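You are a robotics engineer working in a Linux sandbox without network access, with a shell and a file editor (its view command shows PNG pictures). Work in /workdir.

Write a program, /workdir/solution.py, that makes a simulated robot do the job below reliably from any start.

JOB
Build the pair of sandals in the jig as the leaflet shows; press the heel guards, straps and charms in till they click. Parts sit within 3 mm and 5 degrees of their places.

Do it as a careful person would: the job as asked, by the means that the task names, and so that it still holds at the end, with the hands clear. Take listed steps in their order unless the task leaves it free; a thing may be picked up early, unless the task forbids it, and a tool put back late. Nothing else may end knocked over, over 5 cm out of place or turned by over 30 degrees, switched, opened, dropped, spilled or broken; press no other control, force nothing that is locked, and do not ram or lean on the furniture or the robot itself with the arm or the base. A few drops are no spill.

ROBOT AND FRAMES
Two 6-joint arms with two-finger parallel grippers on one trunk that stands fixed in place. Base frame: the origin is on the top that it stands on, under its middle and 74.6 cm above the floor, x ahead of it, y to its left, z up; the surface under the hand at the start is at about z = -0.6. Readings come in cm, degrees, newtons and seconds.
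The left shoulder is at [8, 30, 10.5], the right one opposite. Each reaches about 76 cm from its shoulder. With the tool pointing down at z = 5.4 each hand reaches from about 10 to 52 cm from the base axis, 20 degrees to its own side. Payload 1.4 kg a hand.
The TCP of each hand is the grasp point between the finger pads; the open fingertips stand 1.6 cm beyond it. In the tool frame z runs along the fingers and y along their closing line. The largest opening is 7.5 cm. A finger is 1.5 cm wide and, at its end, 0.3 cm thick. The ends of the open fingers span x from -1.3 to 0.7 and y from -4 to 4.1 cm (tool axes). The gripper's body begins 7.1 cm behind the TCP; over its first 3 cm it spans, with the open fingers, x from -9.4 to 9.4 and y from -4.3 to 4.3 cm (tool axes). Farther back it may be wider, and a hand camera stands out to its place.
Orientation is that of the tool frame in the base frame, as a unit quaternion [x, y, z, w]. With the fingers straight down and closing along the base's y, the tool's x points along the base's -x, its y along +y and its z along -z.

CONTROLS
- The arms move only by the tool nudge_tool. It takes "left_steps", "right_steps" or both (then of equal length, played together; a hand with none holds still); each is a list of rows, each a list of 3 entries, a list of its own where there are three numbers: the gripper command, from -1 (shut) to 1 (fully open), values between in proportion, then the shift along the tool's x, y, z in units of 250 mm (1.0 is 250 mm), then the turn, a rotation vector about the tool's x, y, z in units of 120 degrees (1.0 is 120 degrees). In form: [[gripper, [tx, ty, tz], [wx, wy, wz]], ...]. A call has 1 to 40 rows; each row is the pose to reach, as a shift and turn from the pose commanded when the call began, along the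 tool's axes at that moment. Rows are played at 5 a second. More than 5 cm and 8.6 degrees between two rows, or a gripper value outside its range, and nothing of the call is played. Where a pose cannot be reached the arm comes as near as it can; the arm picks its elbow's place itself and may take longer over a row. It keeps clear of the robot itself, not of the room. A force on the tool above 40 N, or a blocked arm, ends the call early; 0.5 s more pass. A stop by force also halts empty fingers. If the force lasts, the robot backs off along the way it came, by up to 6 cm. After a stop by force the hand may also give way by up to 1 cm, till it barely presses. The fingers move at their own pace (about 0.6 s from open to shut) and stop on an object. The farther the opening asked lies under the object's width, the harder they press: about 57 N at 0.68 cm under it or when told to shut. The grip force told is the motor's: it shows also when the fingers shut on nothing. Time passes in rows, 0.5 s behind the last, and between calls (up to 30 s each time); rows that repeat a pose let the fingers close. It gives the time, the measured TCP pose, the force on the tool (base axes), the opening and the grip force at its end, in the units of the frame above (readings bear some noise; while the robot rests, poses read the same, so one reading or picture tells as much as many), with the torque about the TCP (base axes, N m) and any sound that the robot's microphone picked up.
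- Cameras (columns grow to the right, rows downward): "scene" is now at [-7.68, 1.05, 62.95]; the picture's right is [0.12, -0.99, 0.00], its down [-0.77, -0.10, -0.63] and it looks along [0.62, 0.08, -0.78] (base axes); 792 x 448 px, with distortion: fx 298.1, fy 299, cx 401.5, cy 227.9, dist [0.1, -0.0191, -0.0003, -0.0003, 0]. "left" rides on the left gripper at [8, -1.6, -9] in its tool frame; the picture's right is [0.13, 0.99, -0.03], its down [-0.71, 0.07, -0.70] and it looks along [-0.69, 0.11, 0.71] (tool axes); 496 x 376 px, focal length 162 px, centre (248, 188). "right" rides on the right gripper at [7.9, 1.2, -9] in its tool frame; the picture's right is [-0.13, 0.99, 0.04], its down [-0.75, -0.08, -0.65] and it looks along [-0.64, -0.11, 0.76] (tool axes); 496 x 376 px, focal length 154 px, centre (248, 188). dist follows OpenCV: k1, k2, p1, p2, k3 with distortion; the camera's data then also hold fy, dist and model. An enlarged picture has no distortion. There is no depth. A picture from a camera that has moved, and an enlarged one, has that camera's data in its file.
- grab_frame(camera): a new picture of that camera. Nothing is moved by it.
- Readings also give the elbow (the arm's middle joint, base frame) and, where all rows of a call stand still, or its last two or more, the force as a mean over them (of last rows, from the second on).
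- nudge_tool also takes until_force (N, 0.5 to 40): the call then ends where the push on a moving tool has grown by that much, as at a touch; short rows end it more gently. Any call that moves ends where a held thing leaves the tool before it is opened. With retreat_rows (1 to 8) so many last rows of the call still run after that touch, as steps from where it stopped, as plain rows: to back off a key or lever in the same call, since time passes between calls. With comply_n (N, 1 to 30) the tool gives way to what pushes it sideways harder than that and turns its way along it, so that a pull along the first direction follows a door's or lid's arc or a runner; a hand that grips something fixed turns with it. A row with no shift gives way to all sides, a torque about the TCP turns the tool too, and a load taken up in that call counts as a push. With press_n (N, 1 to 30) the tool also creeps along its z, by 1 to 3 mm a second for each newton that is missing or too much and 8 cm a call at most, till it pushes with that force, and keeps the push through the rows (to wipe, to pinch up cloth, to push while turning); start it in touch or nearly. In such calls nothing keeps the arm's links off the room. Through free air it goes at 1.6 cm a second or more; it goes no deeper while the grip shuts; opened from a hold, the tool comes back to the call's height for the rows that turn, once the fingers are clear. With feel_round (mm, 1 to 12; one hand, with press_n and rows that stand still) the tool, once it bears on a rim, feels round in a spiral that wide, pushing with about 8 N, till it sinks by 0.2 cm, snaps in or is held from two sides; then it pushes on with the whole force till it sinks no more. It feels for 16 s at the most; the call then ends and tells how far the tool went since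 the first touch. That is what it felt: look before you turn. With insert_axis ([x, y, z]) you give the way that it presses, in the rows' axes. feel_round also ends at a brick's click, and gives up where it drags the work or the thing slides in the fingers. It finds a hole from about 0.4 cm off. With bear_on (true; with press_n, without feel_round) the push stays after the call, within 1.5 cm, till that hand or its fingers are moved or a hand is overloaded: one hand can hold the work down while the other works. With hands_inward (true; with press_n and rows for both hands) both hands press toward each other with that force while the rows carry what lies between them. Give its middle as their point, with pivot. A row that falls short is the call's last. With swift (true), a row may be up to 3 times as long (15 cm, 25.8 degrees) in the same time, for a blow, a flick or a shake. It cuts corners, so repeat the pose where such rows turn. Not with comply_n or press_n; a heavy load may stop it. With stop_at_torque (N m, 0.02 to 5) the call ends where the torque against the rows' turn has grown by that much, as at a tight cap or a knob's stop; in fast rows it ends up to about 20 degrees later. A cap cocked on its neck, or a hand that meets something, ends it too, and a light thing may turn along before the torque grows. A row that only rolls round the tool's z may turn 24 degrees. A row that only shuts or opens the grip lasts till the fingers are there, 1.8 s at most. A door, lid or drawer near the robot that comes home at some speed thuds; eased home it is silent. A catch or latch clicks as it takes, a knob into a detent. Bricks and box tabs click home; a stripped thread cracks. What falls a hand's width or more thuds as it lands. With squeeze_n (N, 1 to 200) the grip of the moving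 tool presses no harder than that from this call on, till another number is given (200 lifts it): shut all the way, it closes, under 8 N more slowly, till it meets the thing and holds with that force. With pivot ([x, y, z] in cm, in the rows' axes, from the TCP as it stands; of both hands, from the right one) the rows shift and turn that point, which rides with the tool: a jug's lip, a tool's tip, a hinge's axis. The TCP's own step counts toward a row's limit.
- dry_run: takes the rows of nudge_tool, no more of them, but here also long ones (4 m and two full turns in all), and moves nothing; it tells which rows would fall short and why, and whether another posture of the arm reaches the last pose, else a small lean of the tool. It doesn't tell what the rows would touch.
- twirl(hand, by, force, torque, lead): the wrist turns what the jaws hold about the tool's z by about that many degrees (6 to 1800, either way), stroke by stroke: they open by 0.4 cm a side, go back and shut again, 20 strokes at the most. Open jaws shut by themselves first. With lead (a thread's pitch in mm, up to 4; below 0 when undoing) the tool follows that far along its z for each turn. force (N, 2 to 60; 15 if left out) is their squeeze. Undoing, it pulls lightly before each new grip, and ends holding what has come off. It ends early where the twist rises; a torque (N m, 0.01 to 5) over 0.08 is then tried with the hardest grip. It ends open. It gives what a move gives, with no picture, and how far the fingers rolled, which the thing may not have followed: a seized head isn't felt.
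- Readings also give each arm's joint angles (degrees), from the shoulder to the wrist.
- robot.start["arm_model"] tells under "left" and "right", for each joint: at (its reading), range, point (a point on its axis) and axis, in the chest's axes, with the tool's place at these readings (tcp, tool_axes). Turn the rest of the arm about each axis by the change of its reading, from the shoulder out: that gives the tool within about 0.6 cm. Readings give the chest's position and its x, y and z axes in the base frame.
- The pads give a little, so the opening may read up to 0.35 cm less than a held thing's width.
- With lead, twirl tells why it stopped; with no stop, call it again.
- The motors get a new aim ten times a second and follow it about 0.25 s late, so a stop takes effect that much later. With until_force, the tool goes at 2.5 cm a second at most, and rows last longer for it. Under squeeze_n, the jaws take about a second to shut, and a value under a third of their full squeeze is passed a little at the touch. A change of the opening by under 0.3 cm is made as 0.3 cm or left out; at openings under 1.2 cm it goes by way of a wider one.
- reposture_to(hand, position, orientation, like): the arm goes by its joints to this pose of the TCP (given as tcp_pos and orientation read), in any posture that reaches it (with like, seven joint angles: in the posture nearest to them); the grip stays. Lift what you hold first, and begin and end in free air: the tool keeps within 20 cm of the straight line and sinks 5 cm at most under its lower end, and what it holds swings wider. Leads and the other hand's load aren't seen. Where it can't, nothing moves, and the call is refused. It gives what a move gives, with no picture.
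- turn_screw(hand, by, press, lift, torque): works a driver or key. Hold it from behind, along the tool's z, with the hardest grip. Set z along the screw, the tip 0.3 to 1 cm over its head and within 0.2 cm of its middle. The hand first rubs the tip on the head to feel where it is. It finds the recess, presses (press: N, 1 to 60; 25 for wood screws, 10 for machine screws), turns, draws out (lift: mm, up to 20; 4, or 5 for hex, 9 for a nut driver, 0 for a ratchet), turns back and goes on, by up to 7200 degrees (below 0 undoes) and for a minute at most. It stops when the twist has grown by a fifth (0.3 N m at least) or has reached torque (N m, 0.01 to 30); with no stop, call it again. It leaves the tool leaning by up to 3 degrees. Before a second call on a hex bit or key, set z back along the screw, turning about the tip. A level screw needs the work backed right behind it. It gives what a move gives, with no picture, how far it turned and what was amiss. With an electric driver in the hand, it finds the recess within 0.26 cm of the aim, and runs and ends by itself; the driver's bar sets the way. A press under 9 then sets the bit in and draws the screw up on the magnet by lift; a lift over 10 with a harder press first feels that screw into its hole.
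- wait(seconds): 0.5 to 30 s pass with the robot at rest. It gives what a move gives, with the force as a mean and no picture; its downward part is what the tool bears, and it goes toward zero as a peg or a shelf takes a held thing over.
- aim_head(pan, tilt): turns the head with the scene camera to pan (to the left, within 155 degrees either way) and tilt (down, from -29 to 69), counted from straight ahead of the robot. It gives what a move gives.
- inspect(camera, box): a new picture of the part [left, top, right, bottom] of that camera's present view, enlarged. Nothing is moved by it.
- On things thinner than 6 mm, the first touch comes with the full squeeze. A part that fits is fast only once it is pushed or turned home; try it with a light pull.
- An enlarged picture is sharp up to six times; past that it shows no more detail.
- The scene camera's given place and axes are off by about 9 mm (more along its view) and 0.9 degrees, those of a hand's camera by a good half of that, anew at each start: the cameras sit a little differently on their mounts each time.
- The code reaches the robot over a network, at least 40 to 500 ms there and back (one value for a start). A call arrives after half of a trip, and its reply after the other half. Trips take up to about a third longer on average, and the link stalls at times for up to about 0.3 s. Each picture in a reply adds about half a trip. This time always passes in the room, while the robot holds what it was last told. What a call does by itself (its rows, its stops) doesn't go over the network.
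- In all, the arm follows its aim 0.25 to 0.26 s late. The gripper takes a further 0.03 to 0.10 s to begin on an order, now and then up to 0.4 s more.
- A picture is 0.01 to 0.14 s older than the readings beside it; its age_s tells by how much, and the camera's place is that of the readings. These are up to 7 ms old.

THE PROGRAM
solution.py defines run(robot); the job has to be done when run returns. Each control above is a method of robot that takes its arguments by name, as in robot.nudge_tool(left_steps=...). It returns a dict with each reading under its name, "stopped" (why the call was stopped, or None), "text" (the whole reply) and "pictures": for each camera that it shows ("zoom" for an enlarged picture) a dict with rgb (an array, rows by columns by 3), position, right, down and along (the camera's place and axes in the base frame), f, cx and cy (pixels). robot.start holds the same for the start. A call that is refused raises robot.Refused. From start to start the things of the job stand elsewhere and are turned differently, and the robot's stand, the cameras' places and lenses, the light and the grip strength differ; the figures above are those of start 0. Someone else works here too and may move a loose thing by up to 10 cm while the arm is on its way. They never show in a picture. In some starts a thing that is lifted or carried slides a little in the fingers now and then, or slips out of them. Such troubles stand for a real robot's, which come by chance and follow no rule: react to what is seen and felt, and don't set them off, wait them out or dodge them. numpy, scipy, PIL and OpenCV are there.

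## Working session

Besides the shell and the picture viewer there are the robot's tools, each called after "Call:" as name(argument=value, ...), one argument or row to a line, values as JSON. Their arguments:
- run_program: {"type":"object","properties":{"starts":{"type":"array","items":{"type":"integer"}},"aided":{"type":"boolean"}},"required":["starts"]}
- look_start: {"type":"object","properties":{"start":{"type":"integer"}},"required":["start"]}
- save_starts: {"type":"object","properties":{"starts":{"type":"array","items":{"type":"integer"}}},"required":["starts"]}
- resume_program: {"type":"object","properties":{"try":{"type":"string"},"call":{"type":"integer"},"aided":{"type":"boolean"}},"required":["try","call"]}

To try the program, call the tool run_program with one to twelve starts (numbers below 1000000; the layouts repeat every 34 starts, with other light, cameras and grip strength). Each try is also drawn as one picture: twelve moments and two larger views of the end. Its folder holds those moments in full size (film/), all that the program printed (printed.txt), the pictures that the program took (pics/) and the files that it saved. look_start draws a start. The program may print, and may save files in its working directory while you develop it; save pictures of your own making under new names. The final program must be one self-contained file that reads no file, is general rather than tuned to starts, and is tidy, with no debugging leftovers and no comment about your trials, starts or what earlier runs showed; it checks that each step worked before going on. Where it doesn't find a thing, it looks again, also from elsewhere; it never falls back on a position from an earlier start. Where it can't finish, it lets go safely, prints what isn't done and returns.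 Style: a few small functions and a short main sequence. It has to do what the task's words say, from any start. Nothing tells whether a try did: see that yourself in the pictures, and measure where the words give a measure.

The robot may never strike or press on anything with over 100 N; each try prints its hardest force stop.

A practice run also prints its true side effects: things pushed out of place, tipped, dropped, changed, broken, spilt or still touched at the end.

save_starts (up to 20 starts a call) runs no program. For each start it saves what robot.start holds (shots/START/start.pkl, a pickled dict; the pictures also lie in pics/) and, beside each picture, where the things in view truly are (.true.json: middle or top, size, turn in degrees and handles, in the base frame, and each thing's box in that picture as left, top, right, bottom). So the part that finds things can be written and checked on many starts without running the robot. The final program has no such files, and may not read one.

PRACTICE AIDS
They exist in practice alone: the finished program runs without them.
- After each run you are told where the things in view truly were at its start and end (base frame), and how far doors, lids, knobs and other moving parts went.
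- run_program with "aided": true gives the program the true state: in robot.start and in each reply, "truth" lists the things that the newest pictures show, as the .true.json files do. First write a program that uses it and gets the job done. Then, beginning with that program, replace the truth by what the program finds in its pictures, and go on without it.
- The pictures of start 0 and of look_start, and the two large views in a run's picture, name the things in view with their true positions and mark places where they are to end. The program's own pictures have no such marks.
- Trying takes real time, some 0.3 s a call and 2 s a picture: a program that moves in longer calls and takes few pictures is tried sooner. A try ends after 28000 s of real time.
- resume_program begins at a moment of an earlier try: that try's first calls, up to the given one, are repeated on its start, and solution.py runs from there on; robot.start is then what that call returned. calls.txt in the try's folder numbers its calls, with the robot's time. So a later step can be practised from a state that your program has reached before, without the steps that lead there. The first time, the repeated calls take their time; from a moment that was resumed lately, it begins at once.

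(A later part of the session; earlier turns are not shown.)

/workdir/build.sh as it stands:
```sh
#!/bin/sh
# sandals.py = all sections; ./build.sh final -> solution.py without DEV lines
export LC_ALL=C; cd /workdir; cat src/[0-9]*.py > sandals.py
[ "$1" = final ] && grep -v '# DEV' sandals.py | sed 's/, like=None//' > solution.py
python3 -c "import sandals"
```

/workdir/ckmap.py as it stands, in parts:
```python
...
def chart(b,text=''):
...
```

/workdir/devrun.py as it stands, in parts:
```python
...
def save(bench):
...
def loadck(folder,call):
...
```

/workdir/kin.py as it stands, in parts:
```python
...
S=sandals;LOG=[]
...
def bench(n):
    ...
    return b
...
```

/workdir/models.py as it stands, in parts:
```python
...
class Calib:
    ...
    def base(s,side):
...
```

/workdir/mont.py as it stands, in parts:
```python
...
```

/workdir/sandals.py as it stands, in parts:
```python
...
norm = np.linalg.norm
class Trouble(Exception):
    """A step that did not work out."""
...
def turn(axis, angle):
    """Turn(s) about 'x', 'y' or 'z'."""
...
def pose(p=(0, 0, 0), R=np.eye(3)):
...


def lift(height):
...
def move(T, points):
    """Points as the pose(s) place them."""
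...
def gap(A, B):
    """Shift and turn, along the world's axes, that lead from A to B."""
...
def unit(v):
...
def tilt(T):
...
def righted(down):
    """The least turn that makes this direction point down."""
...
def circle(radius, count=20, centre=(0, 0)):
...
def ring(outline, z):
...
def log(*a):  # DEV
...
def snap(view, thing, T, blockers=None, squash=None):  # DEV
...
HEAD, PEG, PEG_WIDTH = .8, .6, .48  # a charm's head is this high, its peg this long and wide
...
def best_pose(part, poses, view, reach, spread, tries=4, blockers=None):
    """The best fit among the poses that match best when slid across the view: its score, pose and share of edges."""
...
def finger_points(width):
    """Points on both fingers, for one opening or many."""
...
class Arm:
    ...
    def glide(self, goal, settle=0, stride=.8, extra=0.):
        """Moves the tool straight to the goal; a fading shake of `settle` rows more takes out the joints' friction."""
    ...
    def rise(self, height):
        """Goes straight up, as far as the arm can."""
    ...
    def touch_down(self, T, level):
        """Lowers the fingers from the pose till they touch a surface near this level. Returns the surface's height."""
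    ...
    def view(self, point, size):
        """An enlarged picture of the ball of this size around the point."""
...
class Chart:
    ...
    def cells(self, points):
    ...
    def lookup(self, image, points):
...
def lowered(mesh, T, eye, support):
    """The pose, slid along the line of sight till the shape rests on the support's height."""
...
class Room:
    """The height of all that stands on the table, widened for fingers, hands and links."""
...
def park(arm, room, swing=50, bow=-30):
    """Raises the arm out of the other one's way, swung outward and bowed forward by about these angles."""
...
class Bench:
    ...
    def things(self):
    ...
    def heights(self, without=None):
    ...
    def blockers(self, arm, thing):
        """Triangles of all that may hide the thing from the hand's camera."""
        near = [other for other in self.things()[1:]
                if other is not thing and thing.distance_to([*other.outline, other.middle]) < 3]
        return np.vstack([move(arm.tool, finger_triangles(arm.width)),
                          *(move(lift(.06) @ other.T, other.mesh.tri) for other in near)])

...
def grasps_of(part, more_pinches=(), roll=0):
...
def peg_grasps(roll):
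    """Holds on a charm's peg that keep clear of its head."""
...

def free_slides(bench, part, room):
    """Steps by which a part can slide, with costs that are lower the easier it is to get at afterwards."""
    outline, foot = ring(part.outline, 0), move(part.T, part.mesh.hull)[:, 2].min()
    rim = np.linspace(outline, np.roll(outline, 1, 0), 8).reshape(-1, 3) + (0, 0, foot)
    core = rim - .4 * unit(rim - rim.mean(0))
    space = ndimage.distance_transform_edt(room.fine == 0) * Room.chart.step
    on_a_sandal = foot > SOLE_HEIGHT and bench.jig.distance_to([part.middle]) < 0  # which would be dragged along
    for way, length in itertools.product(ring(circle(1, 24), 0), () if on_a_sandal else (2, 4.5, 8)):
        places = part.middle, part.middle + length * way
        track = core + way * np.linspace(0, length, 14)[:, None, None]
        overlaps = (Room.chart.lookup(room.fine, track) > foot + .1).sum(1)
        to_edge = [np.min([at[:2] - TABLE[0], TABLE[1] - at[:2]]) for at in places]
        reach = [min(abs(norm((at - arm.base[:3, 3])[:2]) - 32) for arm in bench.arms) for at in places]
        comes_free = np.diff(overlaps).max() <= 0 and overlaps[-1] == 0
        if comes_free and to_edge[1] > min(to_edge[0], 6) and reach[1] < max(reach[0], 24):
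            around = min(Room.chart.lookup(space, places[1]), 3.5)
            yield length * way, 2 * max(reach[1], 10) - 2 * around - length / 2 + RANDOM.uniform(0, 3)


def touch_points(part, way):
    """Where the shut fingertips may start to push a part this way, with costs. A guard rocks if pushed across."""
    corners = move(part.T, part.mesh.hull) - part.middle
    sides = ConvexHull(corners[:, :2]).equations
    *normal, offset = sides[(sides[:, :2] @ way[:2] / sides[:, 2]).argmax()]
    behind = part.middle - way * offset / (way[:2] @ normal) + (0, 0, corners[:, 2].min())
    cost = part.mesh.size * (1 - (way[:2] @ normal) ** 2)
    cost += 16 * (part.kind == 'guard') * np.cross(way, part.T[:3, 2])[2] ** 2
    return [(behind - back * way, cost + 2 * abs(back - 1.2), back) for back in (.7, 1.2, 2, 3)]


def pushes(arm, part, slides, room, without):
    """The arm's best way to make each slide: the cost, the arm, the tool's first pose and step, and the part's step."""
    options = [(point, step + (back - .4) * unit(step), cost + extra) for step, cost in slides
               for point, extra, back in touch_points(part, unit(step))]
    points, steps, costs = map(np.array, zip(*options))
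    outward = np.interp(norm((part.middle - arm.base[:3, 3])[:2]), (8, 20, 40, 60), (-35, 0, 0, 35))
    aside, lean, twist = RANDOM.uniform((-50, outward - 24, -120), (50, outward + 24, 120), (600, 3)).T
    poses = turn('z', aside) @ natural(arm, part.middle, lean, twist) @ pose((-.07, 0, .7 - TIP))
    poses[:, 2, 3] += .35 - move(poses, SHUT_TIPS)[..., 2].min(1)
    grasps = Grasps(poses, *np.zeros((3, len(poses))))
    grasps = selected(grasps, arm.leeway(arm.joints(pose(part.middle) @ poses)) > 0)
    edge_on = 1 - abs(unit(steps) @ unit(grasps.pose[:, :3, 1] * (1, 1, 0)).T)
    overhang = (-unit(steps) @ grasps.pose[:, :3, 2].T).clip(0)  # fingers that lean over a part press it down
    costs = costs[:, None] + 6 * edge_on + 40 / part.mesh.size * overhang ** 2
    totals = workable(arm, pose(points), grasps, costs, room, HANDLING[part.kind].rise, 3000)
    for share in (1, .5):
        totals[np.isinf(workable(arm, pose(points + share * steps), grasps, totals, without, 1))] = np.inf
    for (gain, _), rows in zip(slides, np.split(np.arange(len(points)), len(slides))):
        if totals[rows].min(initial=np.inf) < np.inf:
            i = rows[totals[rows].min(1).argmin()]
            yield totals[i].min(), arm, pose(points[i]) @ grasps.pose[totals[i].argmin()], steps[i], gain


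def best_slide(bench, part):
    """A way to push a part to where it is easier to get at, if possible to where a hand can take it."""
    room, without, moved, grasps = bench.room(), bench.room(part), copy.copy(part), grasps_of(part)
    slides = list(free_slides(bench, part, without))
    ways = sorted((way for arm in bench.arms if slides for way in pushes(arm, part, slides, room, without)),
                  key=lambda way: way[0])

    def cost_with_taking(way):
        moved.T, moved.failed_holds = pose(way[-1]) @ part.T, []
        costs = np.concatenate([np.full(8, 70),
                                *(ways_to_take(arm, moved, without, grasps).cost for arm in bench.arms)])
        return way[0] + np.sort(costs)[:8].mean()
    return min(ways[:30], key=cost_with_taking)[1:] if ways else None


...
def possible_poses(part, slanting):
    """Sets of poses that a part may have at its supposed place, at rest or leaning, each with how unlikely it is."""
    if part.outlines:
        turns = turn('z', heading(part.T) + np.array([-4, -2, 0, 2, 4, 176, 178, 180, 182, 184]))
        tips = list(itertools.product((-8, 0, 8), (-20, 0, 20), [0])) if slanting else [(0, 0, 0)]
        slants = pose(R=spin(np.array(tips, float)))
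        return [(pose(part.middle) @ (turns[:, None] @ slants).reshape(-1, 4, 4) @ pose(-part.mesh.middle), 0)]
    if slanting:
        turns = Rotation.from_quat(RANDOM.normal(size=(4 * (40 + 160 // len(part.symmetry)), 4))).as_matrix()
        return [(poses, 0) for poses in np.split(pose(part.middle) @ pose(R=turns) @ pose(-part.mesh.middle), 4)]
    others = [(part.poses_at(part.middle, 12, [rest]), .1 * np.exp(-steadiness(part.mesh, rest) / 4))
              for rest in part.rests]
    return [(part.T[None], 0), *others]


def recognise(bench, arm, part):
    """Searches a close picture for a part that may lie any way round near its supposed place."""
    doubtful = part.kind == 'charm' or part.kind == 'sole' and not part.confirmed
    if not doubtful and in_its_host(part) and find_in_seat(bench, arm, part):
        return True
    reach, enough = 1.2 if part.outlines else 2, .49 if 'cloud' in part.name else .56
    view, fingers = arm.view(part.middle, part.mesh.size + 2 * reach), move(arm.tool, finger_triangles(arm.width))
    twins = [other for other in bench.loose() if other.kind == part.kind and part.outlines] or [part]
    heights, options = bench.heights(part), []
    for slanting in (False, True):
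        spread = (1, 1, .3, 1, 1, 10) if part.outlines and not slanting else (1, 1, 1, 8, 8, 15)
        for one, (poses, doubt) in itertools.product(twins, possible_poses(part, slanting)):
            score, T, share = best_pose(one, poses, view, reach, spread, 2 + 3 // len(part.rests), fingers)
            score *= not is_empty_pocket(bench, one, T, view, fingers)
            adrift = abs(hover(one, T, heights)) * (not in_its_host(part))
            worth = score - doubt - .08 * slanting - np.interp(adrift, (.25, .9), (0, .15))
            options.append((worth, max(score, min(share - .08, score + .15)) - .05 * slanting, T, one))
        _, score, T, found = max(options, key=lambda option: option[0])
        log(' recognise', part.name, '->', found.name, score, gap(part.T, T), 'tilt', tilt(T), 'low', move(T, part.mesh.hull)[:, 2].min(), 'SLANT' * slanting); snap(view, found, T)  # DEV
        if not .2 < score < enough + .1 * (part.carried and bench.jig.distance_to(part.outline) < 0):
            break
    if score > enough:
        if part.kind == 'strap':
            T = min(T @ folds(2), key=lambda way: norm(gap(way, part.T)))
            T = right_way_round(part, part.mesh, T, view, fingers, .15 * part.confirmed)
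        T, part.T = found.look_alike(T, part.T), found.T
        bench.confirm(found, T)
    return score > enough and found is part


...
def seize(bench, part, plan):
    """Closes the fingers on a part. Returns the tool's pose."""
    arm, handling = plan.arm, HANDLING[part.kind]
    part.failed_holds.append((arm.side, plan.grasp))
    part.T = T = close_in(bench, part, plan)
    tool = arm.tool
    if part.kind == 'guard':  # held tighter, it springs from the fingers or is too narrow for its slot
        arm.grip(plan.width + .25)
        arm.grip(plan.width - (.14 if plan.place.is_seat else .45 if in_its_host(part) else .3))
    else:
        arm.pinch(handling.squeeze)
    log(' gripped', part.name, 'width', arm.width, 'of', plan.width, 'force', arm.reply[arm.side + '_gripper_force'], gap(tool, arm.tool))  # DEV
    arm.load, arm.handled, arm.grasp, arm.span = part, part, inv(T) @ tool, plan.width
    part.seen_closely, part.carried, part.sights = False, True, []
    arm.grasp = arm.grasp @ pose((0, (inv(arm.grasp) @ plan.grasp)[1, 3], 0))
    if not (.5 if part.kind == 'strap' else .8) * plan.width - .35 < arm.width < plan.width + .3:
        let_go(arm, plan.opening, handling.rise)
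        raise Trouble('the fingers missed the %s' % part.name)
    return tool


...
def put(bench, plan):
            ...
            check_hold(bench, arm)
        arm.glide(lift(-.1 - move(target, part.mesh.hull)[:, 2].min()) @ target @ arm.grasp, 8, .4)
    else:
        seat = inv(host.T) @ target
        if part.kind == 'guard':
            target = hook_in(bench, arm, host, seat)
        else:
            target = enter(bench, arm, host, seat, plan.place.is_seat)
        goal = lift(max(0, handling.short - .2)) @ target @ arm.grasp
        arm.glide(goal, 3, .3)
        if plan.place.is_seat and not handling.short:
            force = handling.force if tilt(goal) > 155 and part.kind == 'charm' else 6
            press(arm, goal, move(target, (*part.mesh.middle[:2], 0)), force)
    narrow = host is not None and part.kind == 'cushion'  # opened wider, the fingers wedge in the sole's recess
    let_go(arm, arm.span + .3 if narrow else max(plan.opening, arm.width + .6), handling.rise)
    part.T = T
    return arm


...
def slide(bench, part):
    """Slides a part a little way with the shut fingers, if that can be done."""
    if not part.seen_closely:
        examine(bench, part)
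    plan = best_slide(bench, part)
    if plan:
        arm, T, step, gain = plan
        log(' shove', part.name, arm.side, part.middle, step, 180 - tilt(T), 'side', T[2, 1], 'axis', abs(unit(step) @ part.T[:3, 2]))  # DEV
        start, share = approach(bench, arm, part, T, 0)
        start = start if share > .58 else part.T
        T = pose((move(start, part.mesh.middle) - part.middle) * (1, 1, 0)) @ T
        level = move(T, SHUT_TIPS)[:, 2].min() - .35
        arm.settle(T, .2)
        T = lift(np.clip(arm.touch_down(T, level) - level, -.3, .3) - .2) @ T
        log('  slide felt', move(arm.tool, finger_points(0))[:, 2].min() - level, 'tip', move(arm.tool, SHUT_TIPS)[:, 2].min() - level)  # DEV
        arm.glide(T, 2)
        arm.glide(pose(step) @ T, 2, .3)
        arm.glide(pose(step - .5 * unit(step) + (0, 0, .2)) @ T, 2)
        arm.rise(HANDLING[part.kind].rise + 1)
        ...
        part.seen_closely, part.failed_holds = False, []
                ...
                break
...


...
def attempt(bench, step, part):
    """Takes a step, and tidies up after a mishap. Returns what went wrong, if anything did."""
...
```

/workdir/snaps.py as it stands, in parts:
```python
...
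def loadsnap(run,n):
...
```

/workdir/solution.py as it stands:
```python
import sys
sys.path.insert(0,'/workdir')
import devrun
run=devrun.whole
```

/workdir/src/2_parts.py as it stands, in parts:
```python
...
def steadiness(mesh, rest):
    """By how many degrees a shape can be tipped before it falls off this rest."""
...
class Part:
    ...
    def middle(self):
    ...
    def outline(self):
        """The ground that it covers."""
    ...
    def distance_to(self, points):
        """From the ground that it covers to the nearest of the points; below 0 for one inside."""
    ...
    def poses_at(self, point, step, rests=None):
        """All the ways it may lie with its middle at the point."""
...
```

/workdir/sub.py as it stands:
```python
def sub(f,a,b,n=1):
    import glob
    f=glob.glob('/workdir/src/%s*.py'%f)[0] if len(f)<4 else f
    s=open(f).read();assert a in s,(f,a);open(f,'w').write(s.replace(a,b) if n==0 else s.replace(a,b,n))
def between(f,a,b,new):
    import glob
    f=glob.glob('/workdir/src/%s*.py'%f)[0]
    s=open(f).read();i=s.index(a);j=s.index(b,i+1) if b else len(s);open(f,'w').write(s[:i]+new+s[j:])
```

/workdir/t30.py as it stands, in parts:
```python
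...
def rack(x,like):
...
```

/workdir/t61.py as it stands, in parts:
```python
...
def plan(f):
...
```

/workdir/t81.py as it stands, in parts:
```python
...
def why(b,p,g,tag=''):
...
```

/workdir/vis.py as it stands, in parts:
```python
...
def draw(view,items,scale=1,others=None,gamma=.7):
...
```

```bash
cd /workdir; export OPENBLAS_NUM_THREADS=1
cat > t107.py <<'E'
import sys,pickle
A=sys.argv[1:];sys.argv=sys.argv[:1]
from t81 import *
import devrun
b=devrun.loadck(A[0],int(A[1]));p=b.parts[int(A[2])]
print(p.middle,tilt(p.T),b.rack.outline.round(2).tolist(),b.rack.middle,len(p.failed_holds),[(norm((p.middle-a.base[:3,3])[:2]).round(1),a.base[:3,3].round(1)) for a in b.arms])
room=b.room(p)
print(Room.chart.lookup(room.fine,p.middle+np.outer(np.arange(-2,2,.2),(0,1,0))).round(1))
for roll in (0,17,-17):
    g=peg_grasps(roll);why(b,p,g,roll)
    g=grasps_of(p,[],roll);why(b,p,g,'head %d'%roll)
print(len(list(free_slides(b,p,room))))
E
python3 t107.py 062_start478 341 14 2>&1 | grep -v Warn
```

```text
[ 6.35 16.21  0.7 ] 179.99999774112726 [[11.289999961853027, 14.319999694824219], [11.270000457763672, 14.350000381469727], [11.260000228881836, 14.359999656677246], [-9.649999618530273, 20.790000915527344], [-9.6899995803833, 20.770000457763672], [-10.5, 18.15999984741211], [-10.479999542236328, 18.1200008392334], [-10.470000267028809, 18.110000610351562], [10.4399995803833, 11.680000305175781], [10.479999542236328, 11.699999809265137]] [ 0.39 16.24  0.64] 0 [(np.float64(71.2), array([-53.3, -22.6,  10.9])), (np.float64(55.6), array([  4.5, -39.4,  10.7]))]
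[1.3 1.3 1.3 1.3 1.4 1.4 1.4 1.4 1.4 1.4 0.  0.  0.  0.  0.  0.  0.  0.  0.  0. ]
0 left no ik
0 right 238 lean 24 side 0.00 w0.5 [  23.   61.   44.   68.   23. -110.] {'fing': -2.1}
head 0 left no ik
head 0 right 1586 lean 24 side 0.00 w1.6 [  2.  59.  49.  63. -22. 112.] {'fing': -5.4}
17 left no ik
17 right 418 lean 39 side -0.24 w0.5 [20. 57. 49. 50. 32. 27.] {'fing': -1.3}
head 17 left no ik
head 17 right 2262 lean 34 side -0.25 w1.7 [19. 56. 52. 46. 22.  9.] {'fing': -6.3}
-17 left no ik
-17 right 444 lean 34 side 0.25 w0.5 [  7.  52.  56.  43. -19.  -4.] {'fing': -1.2}
head -17 left no ik
head -17 right 2270 lean 39 side 0.24 w1.7 [  5.  53.  58.  41. -28. -19.] {'fing': -4.8}
2
```

```bash
cd /workdir; export OPENBLAS_NUM_THREADS=1; cat > e.py <<'E'
from sub import *
# A: footbed release
sub('9_','''        goal = lift(max(0, handling.short - .2)) @ target @ arm.grasp
        arm.glide(goal, 3, .3)
''','''        goal = lift(max(0, handling.short - .2)) @ target @ arm.grasp
        if part.kind == 'footbed':  # there is no room for the fingers to open beside it, below the sole's rim
            below_rim = target[2, 3] + part.entry - move(goal, finger_points(arm.width))[:, 2].min()
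            goal = lift(max(0, below_rim + .13)) @ goal
        arm.glide(goal, 7 if part.kind == 'footbed' else 3, .3)
''')
# B: any hold on a charm will do to fetch it
sub('9_','''    if not (.5 if part.kind == 'strap' else .8) * plan.width - .35 < arm.width < plan.width + .3:
''','''    widest = 1.7 if plan.width == PEG_WIDTH else plan.width  # to fetch a charm, its head does as well as its peg
    if not (.5 if part.kind == 'strap' else .8) * plan.width - .35 < arm.width < widest + .3:
''')
# C: blockers
sub('7_','''        near = [other for other in self.things()[1:]
                if other is not thing and thing.distance_to([*other.outline, other.middle]) < 3]
''','''        on_jig = self.jig.distance_to([thing.middle]) < 0
        near = [other for other in self.things()[on_jig:]
                if other is not thing and min(thing.distance_to(other.outline), other.distance_to(thing.outline)) < 3]
''')
# D: recognise
sub('9_','''    others = [(part.poses_at(part.middle, 12, [rest]), .1 * np.exp(-steadiness(part.mesh, rest) / 4))
              for rest in part.rests]
''','''    toppled = part.kind == 'charm' and part.confirmed and tilt(part.T) > 35  # it will not get back on its peg
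    others = [(part.poses_at(part.middle, 12, [rest]),
               .1 * np.exp(-steadiness(part.mesh, rest) / 4) + .15 * (toppled and rest[2] < -.99))
              for rest in part.rests]
''')
sub('9_','''def recognise(bench, arm, part):
''','''def half_hidden(bench, arm, part, T, view):
    """Fits a small part on the table again, without the edges that other things hide: the score and the pose."""
    lying = copy.copy(part)
    lying.T = lowered(part.mesh, T, view.T[:3, 3], 0 * bench.ground)
    return best_pose(part, lying.T[None], view, .1, (.2, .2, .1, 3, 3, 8), 1, bench.blockers(arm, lying))[:2]


def recognise(bench, arm, part):
''')
sub('9_','''            break
    if score > enough:
        if part.kind == 'strap':
''','''            break
    if .3 < score < enough and part.mesh.size < 5 and bench.jig.distance_to([move(T, part.mesh.middle)]) > 0:
        score, T = half_hidden(bench, arm, part, T, view)
        log(' half_hidden', part.name, score, gap(part.T, T)); snap(view, found, T)  # DEV
    if score > enough:
        if part.kind == 'strap':
''')
# E: off-centre pushes
sub('8_','def touch_points(part, way):','def touch_points(part, way, offsets):')
sub('8_','''    return [(behind - back * way, cost + 2 * abs(back - 1.2), back) for back in (.7, 1.2, 2, 3)]
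''','''    return [(behind - back * way + aside * np.cross(way, (0, 0, 1)), cost + 2 * abs(back - 1.2) + 8 * abs(aside), back)
            for back in (.7, 1.2, 2, 3) for aside in offsets]
''')
sub('8_','def pushes(arm, part, slides, room, without):','def pushes(arm, part, slides, offsets, room, without):')
sub('8_','in touch_points(part, unit(step))]','in touch_points(part, unit(step), offsets)]')
between('8_','''    ways = sorted((way for arm in bench.arms if slides''','''
    def cost_with_taking''','')
sub('8_','''    return min(ways[:30], key=cost_with_taking)[1:] if ways else None
''','''    for offsets in ([0], [-.8, -.4, .4, .8]) if slides else ():  # along a wall it can only be pushed off its middle
        ways = [way for arm in bench.arms for way in pushes(arm, part, slides, offsets, room, without)]
        if ways:
            return min(sorted(ways, key=lambda way: way[0])[:30], key=cost_with_taking)[1:]
''')
E
python3 e.py && ./build.sh && tail -22 src/8_*.py && python3 t102.py 062_start478 14 264 264 341 341 369 0 2>&1 | grep -v Warn; cat kin.py | head -60; cat snaps.py
```

```text
    for share in (1, .5):
        totals[np.isinf(workable(arm, pose(points + share * steps), grasps, totals, without, 1))] = np.inf
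    for (gain, _), rows in zip(slides, np.split(np.arange(len(points)), len(slides))):
        if totals[rows].min(initial=np.inf) < np.inf:
            i = rows[totals[rows].min(1).argmin()]
            yield totals[i].min(), arm, pose(points[i]) @ grasps.pose[totals[i].argmin()], steps[i], gain


def best_slide(bench, part):
    """A way to push a part to where it is easier to get at, if possible to where a hand can take it."""
    room, without, moved, grasps = bench.room(), bench.room(part), copy.copy(part), grasps_of(part)
    slides = list(free_slides(bench, part, without))

    def cost_with_taking(way):
        moved.T, moved.failed_holds = pose(way[-1]) @ part.T, []
        costs = np.concatenate([np.full(8, 70),
                                *(ways_to_take(arm, moved, without, grasps).cost for arm in bench.arms)])
        return way[0] + np.sort(costs)[:8].mean()
    for offsets in ([0], [-.8, -.4, .4, .8]) if slides else ():  # along a wall it can only be pushed off its middle
        ways = [way for arm in bench.arms for way in pushes(arm, part, slides, offsets, room, without)]
        if ways:
            return min(sorted(ways, key=lambda way: way[0])[:30], key=cost_with_taking)[1:]
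264 [ 6.46 16.21  0.7 ] ways [0, 0] makeshift [0, 0, 0, 0, 0, 0, 0, 0, 0, 0, 0, 0, 0, 0, 0, 0, 0, 0, 0, 0, 0, 0]
341 [ 6.44 16.22  0.7 ] ways [0, 0] makeshift [0, 0, 0, 0, 0, 0, 0, 0, 0, 0, 0, 0, 0, 0, 0, 0, 0, 0, 0, 0, 0, 0]
369 [ 6.48 16.27  0.7 ] ways [0, 0] makeshift [0, 0, 0, 0, 0, 0, 0, 0, 0, 0, 0, 0, 0, 0, 0, 0, 0, 0, 0, 0, 0, 0]
"""offline kinematic run of the whole planner: python3 kin.py layouts... [-v]"""
from dev import *
import sys,sandals,os
from t9 import things
S=sandals;LOG=[]
S.log=lambda *a:LOG.append(' '.join(str(round(float(x),1) if isinstance(x,(float,np.floating)) else x) for x in a))
S.print=lambda *a:0
def play(s,c,**k):s.read=s.command=np.array(c[-1]);s.width=s.opening if not s.load else s.width
def grip(s,o,q=200):s.opening=s.width=o
def sync(s):s.command=s.read
Arm.play,Arm.grip,Arm.synchronise=play,grip,sync
def pinch(s,q):s.opening=0;s.width=sys._getframe(1).f_locals['plan'].width
Arm.pinch=pinch
def press(a,T,p,force):a.handled.clicked=force>10
S.press=press
S.refit=lambda b,a,t,sp,guess=None,*r,**k:(t.T if guess is None else guess[0],1.)
def recognise(b,a,p):
    if not in_its_host(p):
        r=np.concatenate(p.symmetry[:,:3,:3]@np.transpose(p.rests),1).T@p.T[:3,:3].T;m=pose(p.middle);p.T=m@righted(r[r[:,2].argmin()])@inv(m)@p.T
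    b.confirm(p,p.T);return True
S.recognise=recognise
S.feel_beside=lambda *a:np.inf
def slide(b,p,f=S.slide):
    if f(b,p):c=pose(p.middle);p.T=c@turn('z',RANDOM.uniform(-25,25)*(p.mesh.size<5))@inv(c)@p.T;return True
S.slide=slide
def td(s,T,level):return level
Arm.touch_down=td
def find(s,p):raise Trouble('LOST '+p.name)
Bench.find=find
class Stuck(Exception):pass
def adv(b,p,f=S.advance):
    t=[l for l in LOG if 'TROUBLE' in l]
    if len(t)>2:raise Stuck
    f(b,p)
S.advance=adv
def install(b,p):
    for _ in range(12):
        attempt(b,S.advance,p)
        for o in b.parts[6:b.parts.index(p)]:o.placed=True
        if p.placed:return
    raise Trouble
def layout(n):
    f='/tmp/layout%d.pkl'%n
    real=sorted(glob.glob('/workdir/layouts/%d.pkl'%n))
    if real and all(T is not None for T in pickle.load(open(real[0],'rb'))[1].values()):return pickle.load(open(real[0],'rb'))
    if os.path.exists(f):return pickle.load(open(f,'rb'))
    rack,parts=make_parts();r='runs/018_start%d'%n;R=np.random.default_rng(n)
    if os.path.exists(r):stand=[d for d in load(r) if d['tag']=='whole'][0]['stand'];F,U=pickle.load(open(r+'/found.pkl','rb'))
    else:
        pic=FakeRobot(n).start['pictures']['scene'];T,sc=find_jig(View(pic,camera_pose(pic)));stand=inv(T)
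        U=((Room.chart.points()[...,1]>25)*10).astype('f');F={'rack':pose((0,14.5,0))}
    tr=things(n);z0=min(t['foot_top_z'][0] for t in tr);H=bare_table(stand);stamp(H,rack.mesh,F['rack'])
    for p in sorted(parts,key=lambda p:-p.mesh.size):
        key=[k for k in p.name.split() if not(p.kind=='cushion' and k in('left','right'))];m=[t for t in tr if all(k in t['name'] for k in key)]
        if F.get(p.name) is None:
            if m:t=m[0];tr.remove(t);at=move(stand,t['centre']);yaw=t['yaw']+heading(stand);rest=min(p.rests,key=lambda d:abs(tilt(righted(d))-t['tilt'])+d[1])
            else:
                free=ndimage.distance_transform_edt(H==0)*.2
                while 1:
                    at=move(stand,(R.uniform(12,50),R.uniform(-45,45),0))
from dev import *
import sys
def loadsnap(run,n):
    d=pickle.load(open(f'/workdir/runs/{run}/snaps/{int(n):04d}.pkl','rb'));d['view'].rgb=cv2.imdecode(d['view'].rgb,1);return d
rack,parts=make_parts();P={p.name:p for p in [rack,parts[0].host]+parts}
if __name__=='__main__':
    fs=[];run=None
    import os;args=[]
    for a in sys.argv[2:]:
        if 'start' in a:run=a;continue
        lo,hi=int(a.split('-')[0]),int(a.split('-')[-1]);args+=[(run,n) for n in range(lo,hi+1) if os.path.exists(f'runs/{run}/snaps/{n:04d}.pkl')]
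    for run,a in args:
        d=loadsnap(run,a);s=600/d['view'].rgb.shape[1]
        f=f'v/s_{run[-7:]}_{a}.png';cv2.imwrite(f,draw(d['view'],[(P[d['name']].mesh.squashed(*d['squash']) if d.get('squash') else P[d['name']].mesh,d['T'])],s,d['blockers']));fs.append(f)
    import subprocess;subprocess.run(['python3','mont.py',sys.argv[1],os.environ.get('H','220'),'1',*fs])
```

```bash
cd /workdir; export OPENBLAS_NUM_THREADS=1; sed -n 60,100p kin.py; cat > t108.py <<'E'
import sys,pickle,devrun,time
from sandals import *
np.set_printoptions(precision=2,suppress=True,linewidth=200)
b=devrun.loadck('062_start478',341);p=b.parts[14]
print(list(free_slides(b,p,b.room(p))))
h=b.room().fine;c=Room.chart.cells(p.middle).astype(int)
cv2.imwrite('v/a.png',cv2.resize((h[c[1]-50:c[1]+60,c[0]-70:c[0]+70][::-1].clip(0,3)*80).astype('uint8'),None,fx=4,fy=4,interpolation=0))
E
python3 t108.py
```

```text
                    at=move(stand,(R.uniform(12,50),R.uniform(-45,45),0))
                    if Room.chart.lookup(free,at)>1.5 and at[1]<20:break
                yaw=R.uniform(0,360);rest=p.rests[R.integers(len(p.rests))]
            T=pose(at)@turn('z',yaw)@righted(rest)@pose(-p.mesh.middle);pts=move(T,p.mesh.points)
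            F[p.name]=lift(-pts[:,2].min()+(Room.chart.lookup(H,pts).max() if p.kind=='charm' else 0))@T
        stamp(H,p.mesh,F[p.name])
    pickle.dump((stand,F,U),open(f,'wb'));return stand,F,U
def bench(n):
    stand,F,U=layout(n);b=Bench.__new__(Bench);b.stand=stand;b.arms=fake_arms(n,stand);b.rack,b.parts=make_parts();b.jig=b.parts[0].host;b.ground=bare_table(stand);b.clutter=U.astype('f');b.clutter[:340]=0;m=(Room.chart.points()[...,0]<-5)&(b.clutter>2)&(b.clutter[-80]>15)&(np.median(b.clutter[-80][b.clutter[-80]>15]-b.clutter[-90][b.clutter[-80]>15])<3);b.clutter[m]=1+1.5*(b.clutter[m]-2);b.active=b.arms[1]
    for a in b.arms:a.home=a.q
    for p in [b.rack]+b.parts:p.T=F[p.name]
    for p in sorted([b.rack]+b.parts,key=lambda p:-p.mesh.size):p.T=b.at_rest(p,p.T)
    return b
if __name__=='__main__':
    for n in [int(a) for a in sys.argv[1:] if a[0]!='-']:
        b=bench(n);t0=time.time();out=[];total=0
        only=[int(a[2:]) for a in sys.argv if a[:2]=='-p']
        for i,p in enumerate(b.parts):
            if only and i not in only:p.T=p.seats[0];p.placed=True;continue
            LOG.clear()
            try:install(b,p)
            except (Trouble,Stuck) as e:
                out.append('FAIL %s: %s'%(p.name,{l.split(p.name,1)[1][1:].replace(p.name,'it') for l in LOG if 'TROUBLE' in l}));p.T=p.seats[0];p.placed=True
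                for a in b.arms:a.load=None
            else:out+=list({'(%s)'%l[8:] for l in LOG if 'TROUBLE' in l})
            k=sum(l.startswith(' shove') for l in LOG);out+=['[%d shove %s]'%(k,p.name)]*(k>0)
            total+=sum(l.startswith((' aside',' direct',' shove')) for l in LOG)
            if '-v' in sys.argv:print('\n'.join(l for l in LOG if l.startswith((' aside',' direct',' shove','TROUBLE'))))
        print(n,'%.0fs'%(time.time()-t0),total,'moves',' '.join(out).replace(' charm','').replace(' heel','').replace(' cushion','').replace('no hand gets at the','nohand'),flush=True)
[(array([2., 0., 0.]), np.float64(47.15049253632529)), (array([4.5, 0. , 0. ]), np.float64(43.838784347742624))]
```

View /workdir/v/a.png

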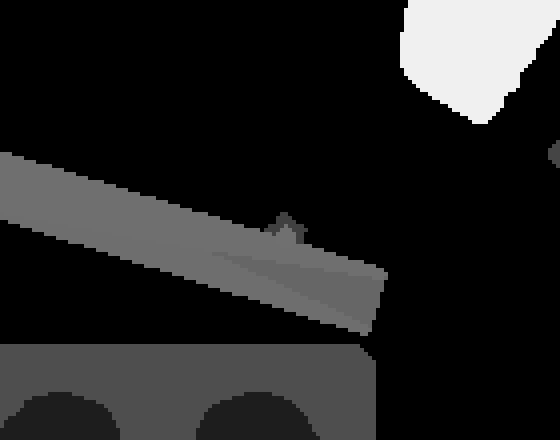

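```bash
cd /workdir; export OPENBLAS_NUM_THREADS=1; cat > e.py <<'E'
from sub import *
sub('8_','def free_slides(bench, part, room):','def free_slides(bench, part, room, grazing):')
sub('8_','core = rim - .4 * unit(rim - rim.mean(0))','core = rim - (.75 if grazing else .4) * unit(rim - rim.mean(0))')
sub('8_','''    for way, length in itertools.product(ring(circle(1, 24), 0), () if on_a_sandal else (2, 4.5, 8)):
''','''    ways = ring(circle(1, 72 if grazing else 24), 0)
    for way, length in itertools.product(ways, () if on_a_sandal else (2, 4.5, 8)):
''')
sub('8_','''    slides = list(free_slides(bench, part, without))

''','''
''')
between('8_','''    for offsets in ([0], [-.8''',None,'''    for grazing in (False, True):  # if need be it grazes a neighbour, and is pushed off its middle
        slides, offsets = list(free_slides(bench, part, without, grazing)), (-.8, -.4, 0, .4, .8) if grazing else [0]
        ways = [way for arm in bench.arms if slides for way in pushes(arm, part, slides, offsets, room, without)]
        if ways:
            return min(sorted(ways, key=lambda way: way[0])[:30], key=cost_with_taking)[1:]
''')
E
python3 e.py && ./build.sh && time python3 t102.py 062_start478 14 264 264 341 341 369 0 2>&1 | grep -v Warn
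cat > t109.py <<'E'
"""t109.py count layouts.. : charms in awkward places behind the jig; kinematic set_aside"""
import sys
A=[int(a) for a in sys.argv[1:]];sys.argv=sys.argv[:1]
from kin import *
def case(n,k):
    R=np.random.default_rng(1000*n+k);b=bench(n);p=b.parts[12+R.integers(6)]
    for a in b.arms:park(a,b.room())
    H=np.maximum(b.heights(p),b.clutter)
    for _ in range(999):
        rests=[r for r in p.rests if r[2]>-.99]
        T=pose((R.uniform(-16,16),R.uniform(11,23),0))@turn('z',R.uniform(0,360))@righted(rests[R.integers(len(rests))])@pose(-p.mesh.middle)
        T=lift(-move(T,p.mesh.hull)[:,2].min())@T
        hit=lambda T:Room.chart.lookup(H,move(T,p.mesh.points)).max()>0
        if hit(T):continue
        if k%3:
            a=R.uniform(0,7);s=pose((.1*np.cos(a),.1*np.sin(a),0))
            for _ in range(50):
                if not hit(T):T=s@T
            if not hit(T) or T[1,3]>24:continue
        break
    p.T=T;return b,p
if __name__=='__main__':
  for n in A[1:]:
    for k in range(A[0]):
        b,p=case(n,k);LOG.clear();at=p.middle.round(1);t0=time.time();tl=tilt(p.T)
        r=min(norm((p.middle-a.base[:3,3])[:2]) for a in b.arms)
        for _ in range(14):
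            attempt(b,S.set_aside,p)
            if p.middle[1]<9 or sum('TROUBLE' in l for l in LOG)>3:break
        seq=''.join((('a' if l[1]=='a' else 's').upper() if p.name in l else l[1]) if l.startswith((' aside',' shove')) else '!'*('TROUBLE' in l) for l in LOG)
        print(n,k,p.name.split()[1],at[:2],'r %.0f tilt %.0f'%(r,tl),seq,'' if p.middle[1]<9 else 'FAIL %s'%p.middle.round(1),'%.0fs'%(time.time()-t0),flush=True)
E
(timeout 550 python3 t109.py 6 2 18 25 5 11 > o1 2>&1 &  timeout 550 python3 t109.py 6 30 21 20 9 14 > o2 2>&1; wait); cat o1 o2 | grep -v Warn | grep -v "ret\b\|return"
```

```text
264 [ 6.46 16.21  0.7 ] ways [0, 0] makeshift [0, 0, 0, 0, 0, 0, 0, 0, 0, 0, 0, 0, 0, 0, 0, 0, 0, 0, 0, 0, 0, 0]
   slide right [ 8.67 -1.53  0.  ] 18.056161625325075 0.2750872888728067
341 [ 6.44 16.22  0.7 ] ways [0, 0] makeshift [0, 0, 0, 0, 0, 0, 0, 0, 0, 0, 0, 0, 0, 0, 0, 0, 0, 0, 0, 0, 0, 0]
   slide right [ 8.67 -1.53  0.  ] 17.302200067547886 0.29527481820661466
369 [ 6.48 16.27  0.7 ] ways [0, 0] makeshift [0, 0, 0, 0, 0, 0, 0, 0, 0, 0, 0, 0, 0, 0, 0, 0, 0, 0, 0, 0, 0, 0]
   slide right [ 8.17 -1.44  0.  ] 31.045237591798866 -0.22565828914007766
2 0 ball [ 1.1 11.7] r 51 tilt 90 A  1s
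2 1 cloud [-13.4  17.2] r 57 tilt 90 A  2s
2 2 flower [-13.7  16.9] r 57 tilt 46 A  1s
2 3 heart [12.2 18.8] r 58 tilt 90 A  3s
2 4 heart [-7.6 21.2] r 61 tilt 39 A  3s
2 5 ball [ 3.7 22. ] r 61 tilt 180 A  1s
18 0 cloud [-7.2 11.9] r 47 tilt 180 A  1s
18 1 heart [-3.2 11.3] r 46 tilt 47 A  4s
18 2 star [17.1 11.8] r 35 tilt 90 aA  2s
18 3 ball [11.8 22.8] r 47 tilt 180 A  1s
18 4 heart [-11.5  16.3] r 50 tilt 90 A  5s
18 5 star [-6.5 11.8] r 48 tilt 90 A  2s
25 0 ball [15.3 15. ] r 53 tilt 180 A  1s
25 1 ball [ 1.4 20. ] r 58 tilt 43 aA  2s
25 2 star [ 1.4 20.1] r 58 tilt 45 aA  2s
25 3 flower [-0.  12.1] r 50 tilt 180 A  1s
25 4 heart [-4.2 12.6] r 49 tilt 90 SSSA  21s
25 5 cloud [13.4 21.9] r 60 tilt 38 A  1s
5 0 star [-10.3  17. ] r 55 tilt 90 SA  6s
5 1 cloud [-5.  19.9] r 57 tilt 90 aA  2s
5 2 heart [-5.4 16.3] r 54 tilt 180 A  1s
5 3 ball [-11.9  17. ] r 56 tilt 90 SA  7s
5 4 cloud [-12.2  16. ] r 55 tilt 180 A  5s
5 5 heart [15.  11.8] r 50 tilt 90 aA  2s
11 0 heart [14.1 12. ] r 54 tilt 57 A  1s
11 1 diamond [ 6.5 20. ] r 60 tilt 90 SA  5s
11 2 heart [-9.3 16.9] r 56 tilt 57 SA  6s
11 3 flower [-10.2  21.7] r 60 tilt 46 A  3s
11 4 flower [ 4.6 17.4] r 57 tilt 90 SA  8s
11 5 ball [ 5.1 23.1] r 63 tilt 180 A  5s
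30 0 flower [-9.7 17. ] r 51 tilt 180 A  1s
30 1 heart [-6.4 13.4] r 47 tilt 90 aSSSSSSA  43s
30 2 flower [11.7 11.2] r 48 tilt 180 A  1s
30 3 cloud [12.3 17.1] r 54 tilt 90 A  1s
30 4 ball [ 7.3 17.6] r 53 tilt 180 aA  2s
30 5 diamond [ 5.  21.3] r 56 tilt 47 A  3s
21 0 diamond [10.9 17.2] r 53 tilt 90 A  1s
21 1 cloud [13.8 19.2] r 54 tilt 51 A  1s
21 2 ball [ 8.6 15.4] r 52 tilt 180 A  1s
21 3 ball [12.6 18.4] r 53 tilt 43 A  1s
21 4 heart [14.  19.7] r 54 tilt 90 aA  2s
21 5 star [ 9.6 20.1] r 56 tilt 45 aA  2s
20 0 heart [12.9 11.3] r 46 tilt 57 A  1s
20 1 heart [ 2.1 11.5] r 43 tilt 90 SA  11s
20 2 star [ 2.8 19.9] r 52 tilt 90 A  1s
20 3 star [-2.8 21.4] r 53 tilt 90 A  1s
20 4 ball [-3.  11.3] r 43 tilt 43 A  1s
20 5 ball [-2.8 11.7] r 43 tilt 43 A  1s
9 0 diamond [-11.6  18.7] r 47 tilt 180 A  1s
9 1 ball [-1.5 15.4] r 49 tilt 90 SSA  16s
9 2 diamond [-7.1 12.4] r 43 tilt 47 A  1s
9 3 flower [-10.   12.9] r 42 tilt 46 A  1s
9 4 heart [ 2.  11.5] r 47 tilt 180 A  1s
9 5 diamond [ 0.  11.5] r 46 tilt 180 A  1s
14 0 diamond [ 2.2 21.8] r 58 tilt 47 A  1s
14 1 diamond [ 3.3 11.5] r 48 tilt 47 A  5s
14 2 diamond [-12.1  19.9] r 56 tilt 90 A  1s
14 3 heart [14.9 12.1] r 45 tilt 90 A  1s
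14 4 flower [ 3.6 20.2] r 56 tilt 46 SA  7s
14 5 star [-8.7 22.3] r 60 tilt 45 SSA  11s
real	0m17.390s
user	0m16.785s
sys	0m0.599s
```

```bash
cd /workdir; export OPENBLAS_NUM_THREADS=1; cat > t110.py <<'E'
"""half_hidden on saved doubtful recognitions"""
import sys,glob,re,devrun,os
from snaps import *
from types import SimpleNamespace as NS
fs=[];n_all=0
for r in sorted(glob.glob('runs/05[689]*')+glob.glob('runs/06[02]*')):
    run=r[5:];cks=sorted(int(f[-8:-4]) for f in glob.glob(r+'/ck*'));last={}
    for l in open(r+'/log.txt'):
        m=re.match(r'(\d+) \S+ +recognise (.*) -> .* (-?[\d.]+) \[',l)
        if m and ('charm' in m[2] or 'cushion' in m[2]):last[int(m[1])]=(m[2],float(m[3]))
    seen=0
    for n,(name,s) in last.items():
        ck=[c for c in cks if c<=n]
        if not .3<s<(.49 if 'cloud' in name else .56) or not ck or seen>5 or not os.path.exists(r+'/snaps/%04d.pkl'%n):continue
        b=devrun.loadck(run,ck[-1]);d=loadsnap(run,n);p=[p for p in b.parts if p.name==name][0]
        if b.jig.distance_to([move(d['T'],p.mesh.middle)])<0:continue
        seen+=1;n_all+=1
        s2,T=half_hidden(b,NS(tool=d['tool'],width=d['width']),p,d['T'],d['view'])
        if s2>.49:
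            p.T=T;print(run,n,name,s,round(s2,2),p.middle.round(1))
            f='v/h%s_%d.png'%(run[-3:],n);cv2.imwrite(f,draw(d['view'],[(p.mesh,T)],600/d['view'].rgb.shape[1],b.blockers(NS(tool=d['tool'],width=d['width']),p)));fs.append(f)
print(n_all)
import subprocess;subprocess.run(['python3','mont.py','7','200','1',*fs[:35]])
E
python3 t110.py 2>&1 | grep -v Warn | tail -50
```

```text
062_start478 409 yellow star charm 0.31 0.56 [ 6.8 16.7  0.7]
062_start501 201 green diamond charm 0.51 0.65 [-1.6 11.1  0.7]
062_start501 205 green diamond charm 0.4 0.51 [-1.8 11.   0.8]
062_start501 362 green diamond charm 0.41 0.54 [-1.8 11.1  0.7]
062_start501 367 green diamond charm 0.46 0.53 [-1.9 11.2  0.8]
062_start506 160 white cloud charm 0.47 0.49 [ 1.9 22.5  0.7]
54
```

View /workdir/v/a.png

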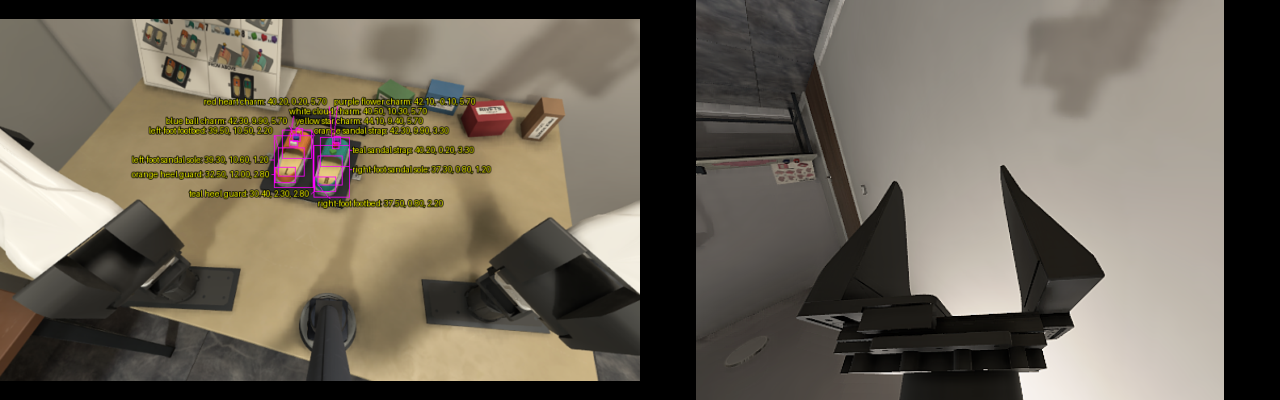

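```bash
cd /workdir; export OPENBLAS_NUM_THREADS=1; cat > e.py <<'E'
from sub import *
sub('9_','''        score, T = half_hidden(bench, arm, part, T, view)
''','''        (score, T), enough = half_hidden(bench, arm, part, T, view), .5
''')
sub('9_','''        T = lift(np.clip(arm.touch_down(T, level) - level, -.3, .3) - .2) @ T
''','''        higher = arm.touch_down(T, level) - level
        if higher > .75:
            arm.rise(2)
            part.seen_closely = False
            raise Trouble('the fingers do not get down beside the %s' % part.name)
        T = lift(np.clip(higher, -.3, .3) - .2) @ T
''')
E
python3 e.py && ./build.sh
grep -h "slide felt" runs/05[6-9]*/log.txt runs/06*/log.txt | awk '{print $5}' | sort -n | tr '\n' ' '; ls runs/062_start493/film | tail -3; python3 -c "
from PIL import Image
im=Image.open('runs/062_start493/film.png');print(im.size);w,h=im.size;im.crop((0,int(h*.6),w,h)).save('v/a.png')"
```

```text
-0.77 -0.5 -0.42 -0.4 -0.39 -0.35 -0.33 -0.29 -0.28 -0.27 -0.27 -0.26 -0.25 -0.25 -0.25 -0.24 -0.24 -0.24 -0.24 -0.24 -0.23 -0.22 -0.22 -0.21 -0.21 -0.21 -0.2 -0.2 -0.2 -0.19 -0.19 -0.18 -0.18 -0.18 -0.18 -0.18 -0.18 -0.17 -0.17 -0.17 -0.17 -0.17 -0.16 -0.16 -0.16 -0.16 -0.15 -0.15 -0.15 -0.15 -0.15 -0.15 -0.14 -0.14 -0.14 -0.13 -0.13 -0.13 -0.13 -0.13 -0.12 -0.11 -0.11 -0.11 -0.11 -0.11 -0.11 -0.11 -0.1 -0.1 -0.1 -0.09 -0.09 -0.09 -0.09 -0.08 -0.07 -0.07 -0.07 -0.07 -0.07 -0.07 -0.06 -0.05 -0.05 -0.03 -0.03 -0.03 -0.02 -0.01 -0.0 0.01 0.01 0.05 0.06 0.07 0.07 0.08 0.12 0.14 0.15 0.15 0.16 0.2 0.24 0.25 0.31 0.31 0.32 0.41 0.53 09_1324s.png
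10_1632s.png
11_2007s.png
(1280, 1000)
```

View /workdir/v/a.png

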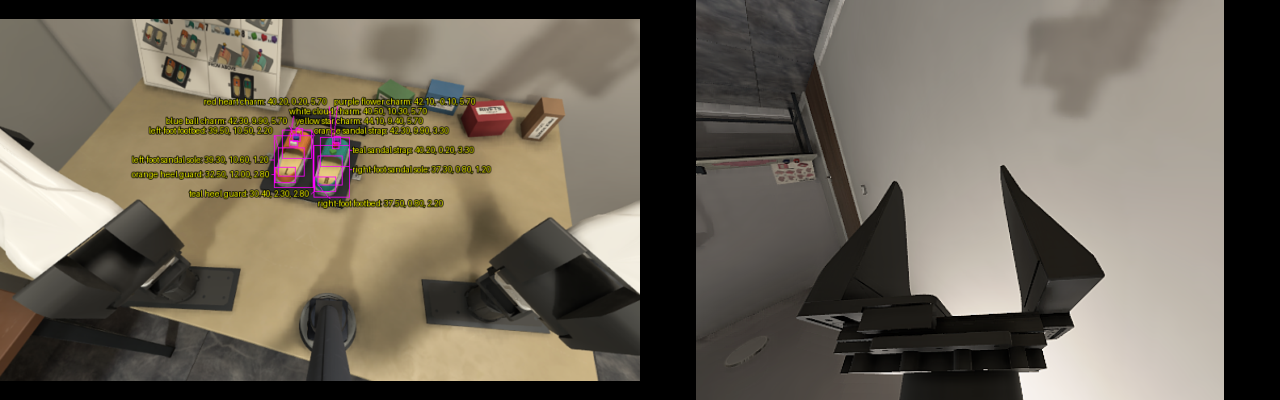

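```bash
cd /workdir; W=150 ./L 062_start493 "SLANT\|travelled\|refit\|push" | awk '$1>850' | grep -i "diamond\|snap\|pop\|depth" | head -30;  H=200 python3 snaps.py 6 062_start493 975-990
```

```text
853 TEXT heard: snap
858 == green diamond real 1423 cpu 75
860 rec green diamond .78 [.31 -.04 -.43 1.99 .26 1.34] tilt 2.0 low -.43 
860 direct green diamond left 3.46 strap [5. 1.08] tilt .0 .0 tool 12.0 12.0 pad [.42 1.48] w 1.37 2.47
870 gripped green diamond width 1.22 of 1.37 force 59.0 [-.02 .02 .01 -.07 -.07 .07]
872 put green diamond teal strap .11 lean .0 grasp off [.04 .03 -.01 .18 .1 -.64]
879 depth .16 .77 [-.01 -.01 -.16 .49 -.35 .32]
880 depth .14 .77 [. -.03 -.14 .26 -.1 .17]
881 depth .14 .77 [-.04 -.12 -.14 -.05 .11 .17]
887 depth .5 .76 [-.06 .1 -.5 .3 -.3 -.01]
890 TEXT heard: snap
895 misfit green diamond .09 -.07 2.69 clicked True
940 depth .04 .74 [.1 .12 -.04 .68 -.33 .06]
941 depth .03 .74 [.16 -.04 -.03 .48 -.04 .12]
942 depth .03 .74 [.09 -.01 -.03 .43 .09 .2]
950 depth .48 .74 [-.03 .07 -.48 .28 -.17 .01]
952 TEXT heard: snap
981 depth .29 .57 [-.09 .01 -.29 .16 -.16 .17]
982 TEXT heard: snap
982 depth .6 .57 [.11 -.11 -.6 .12 .07 .08]
```

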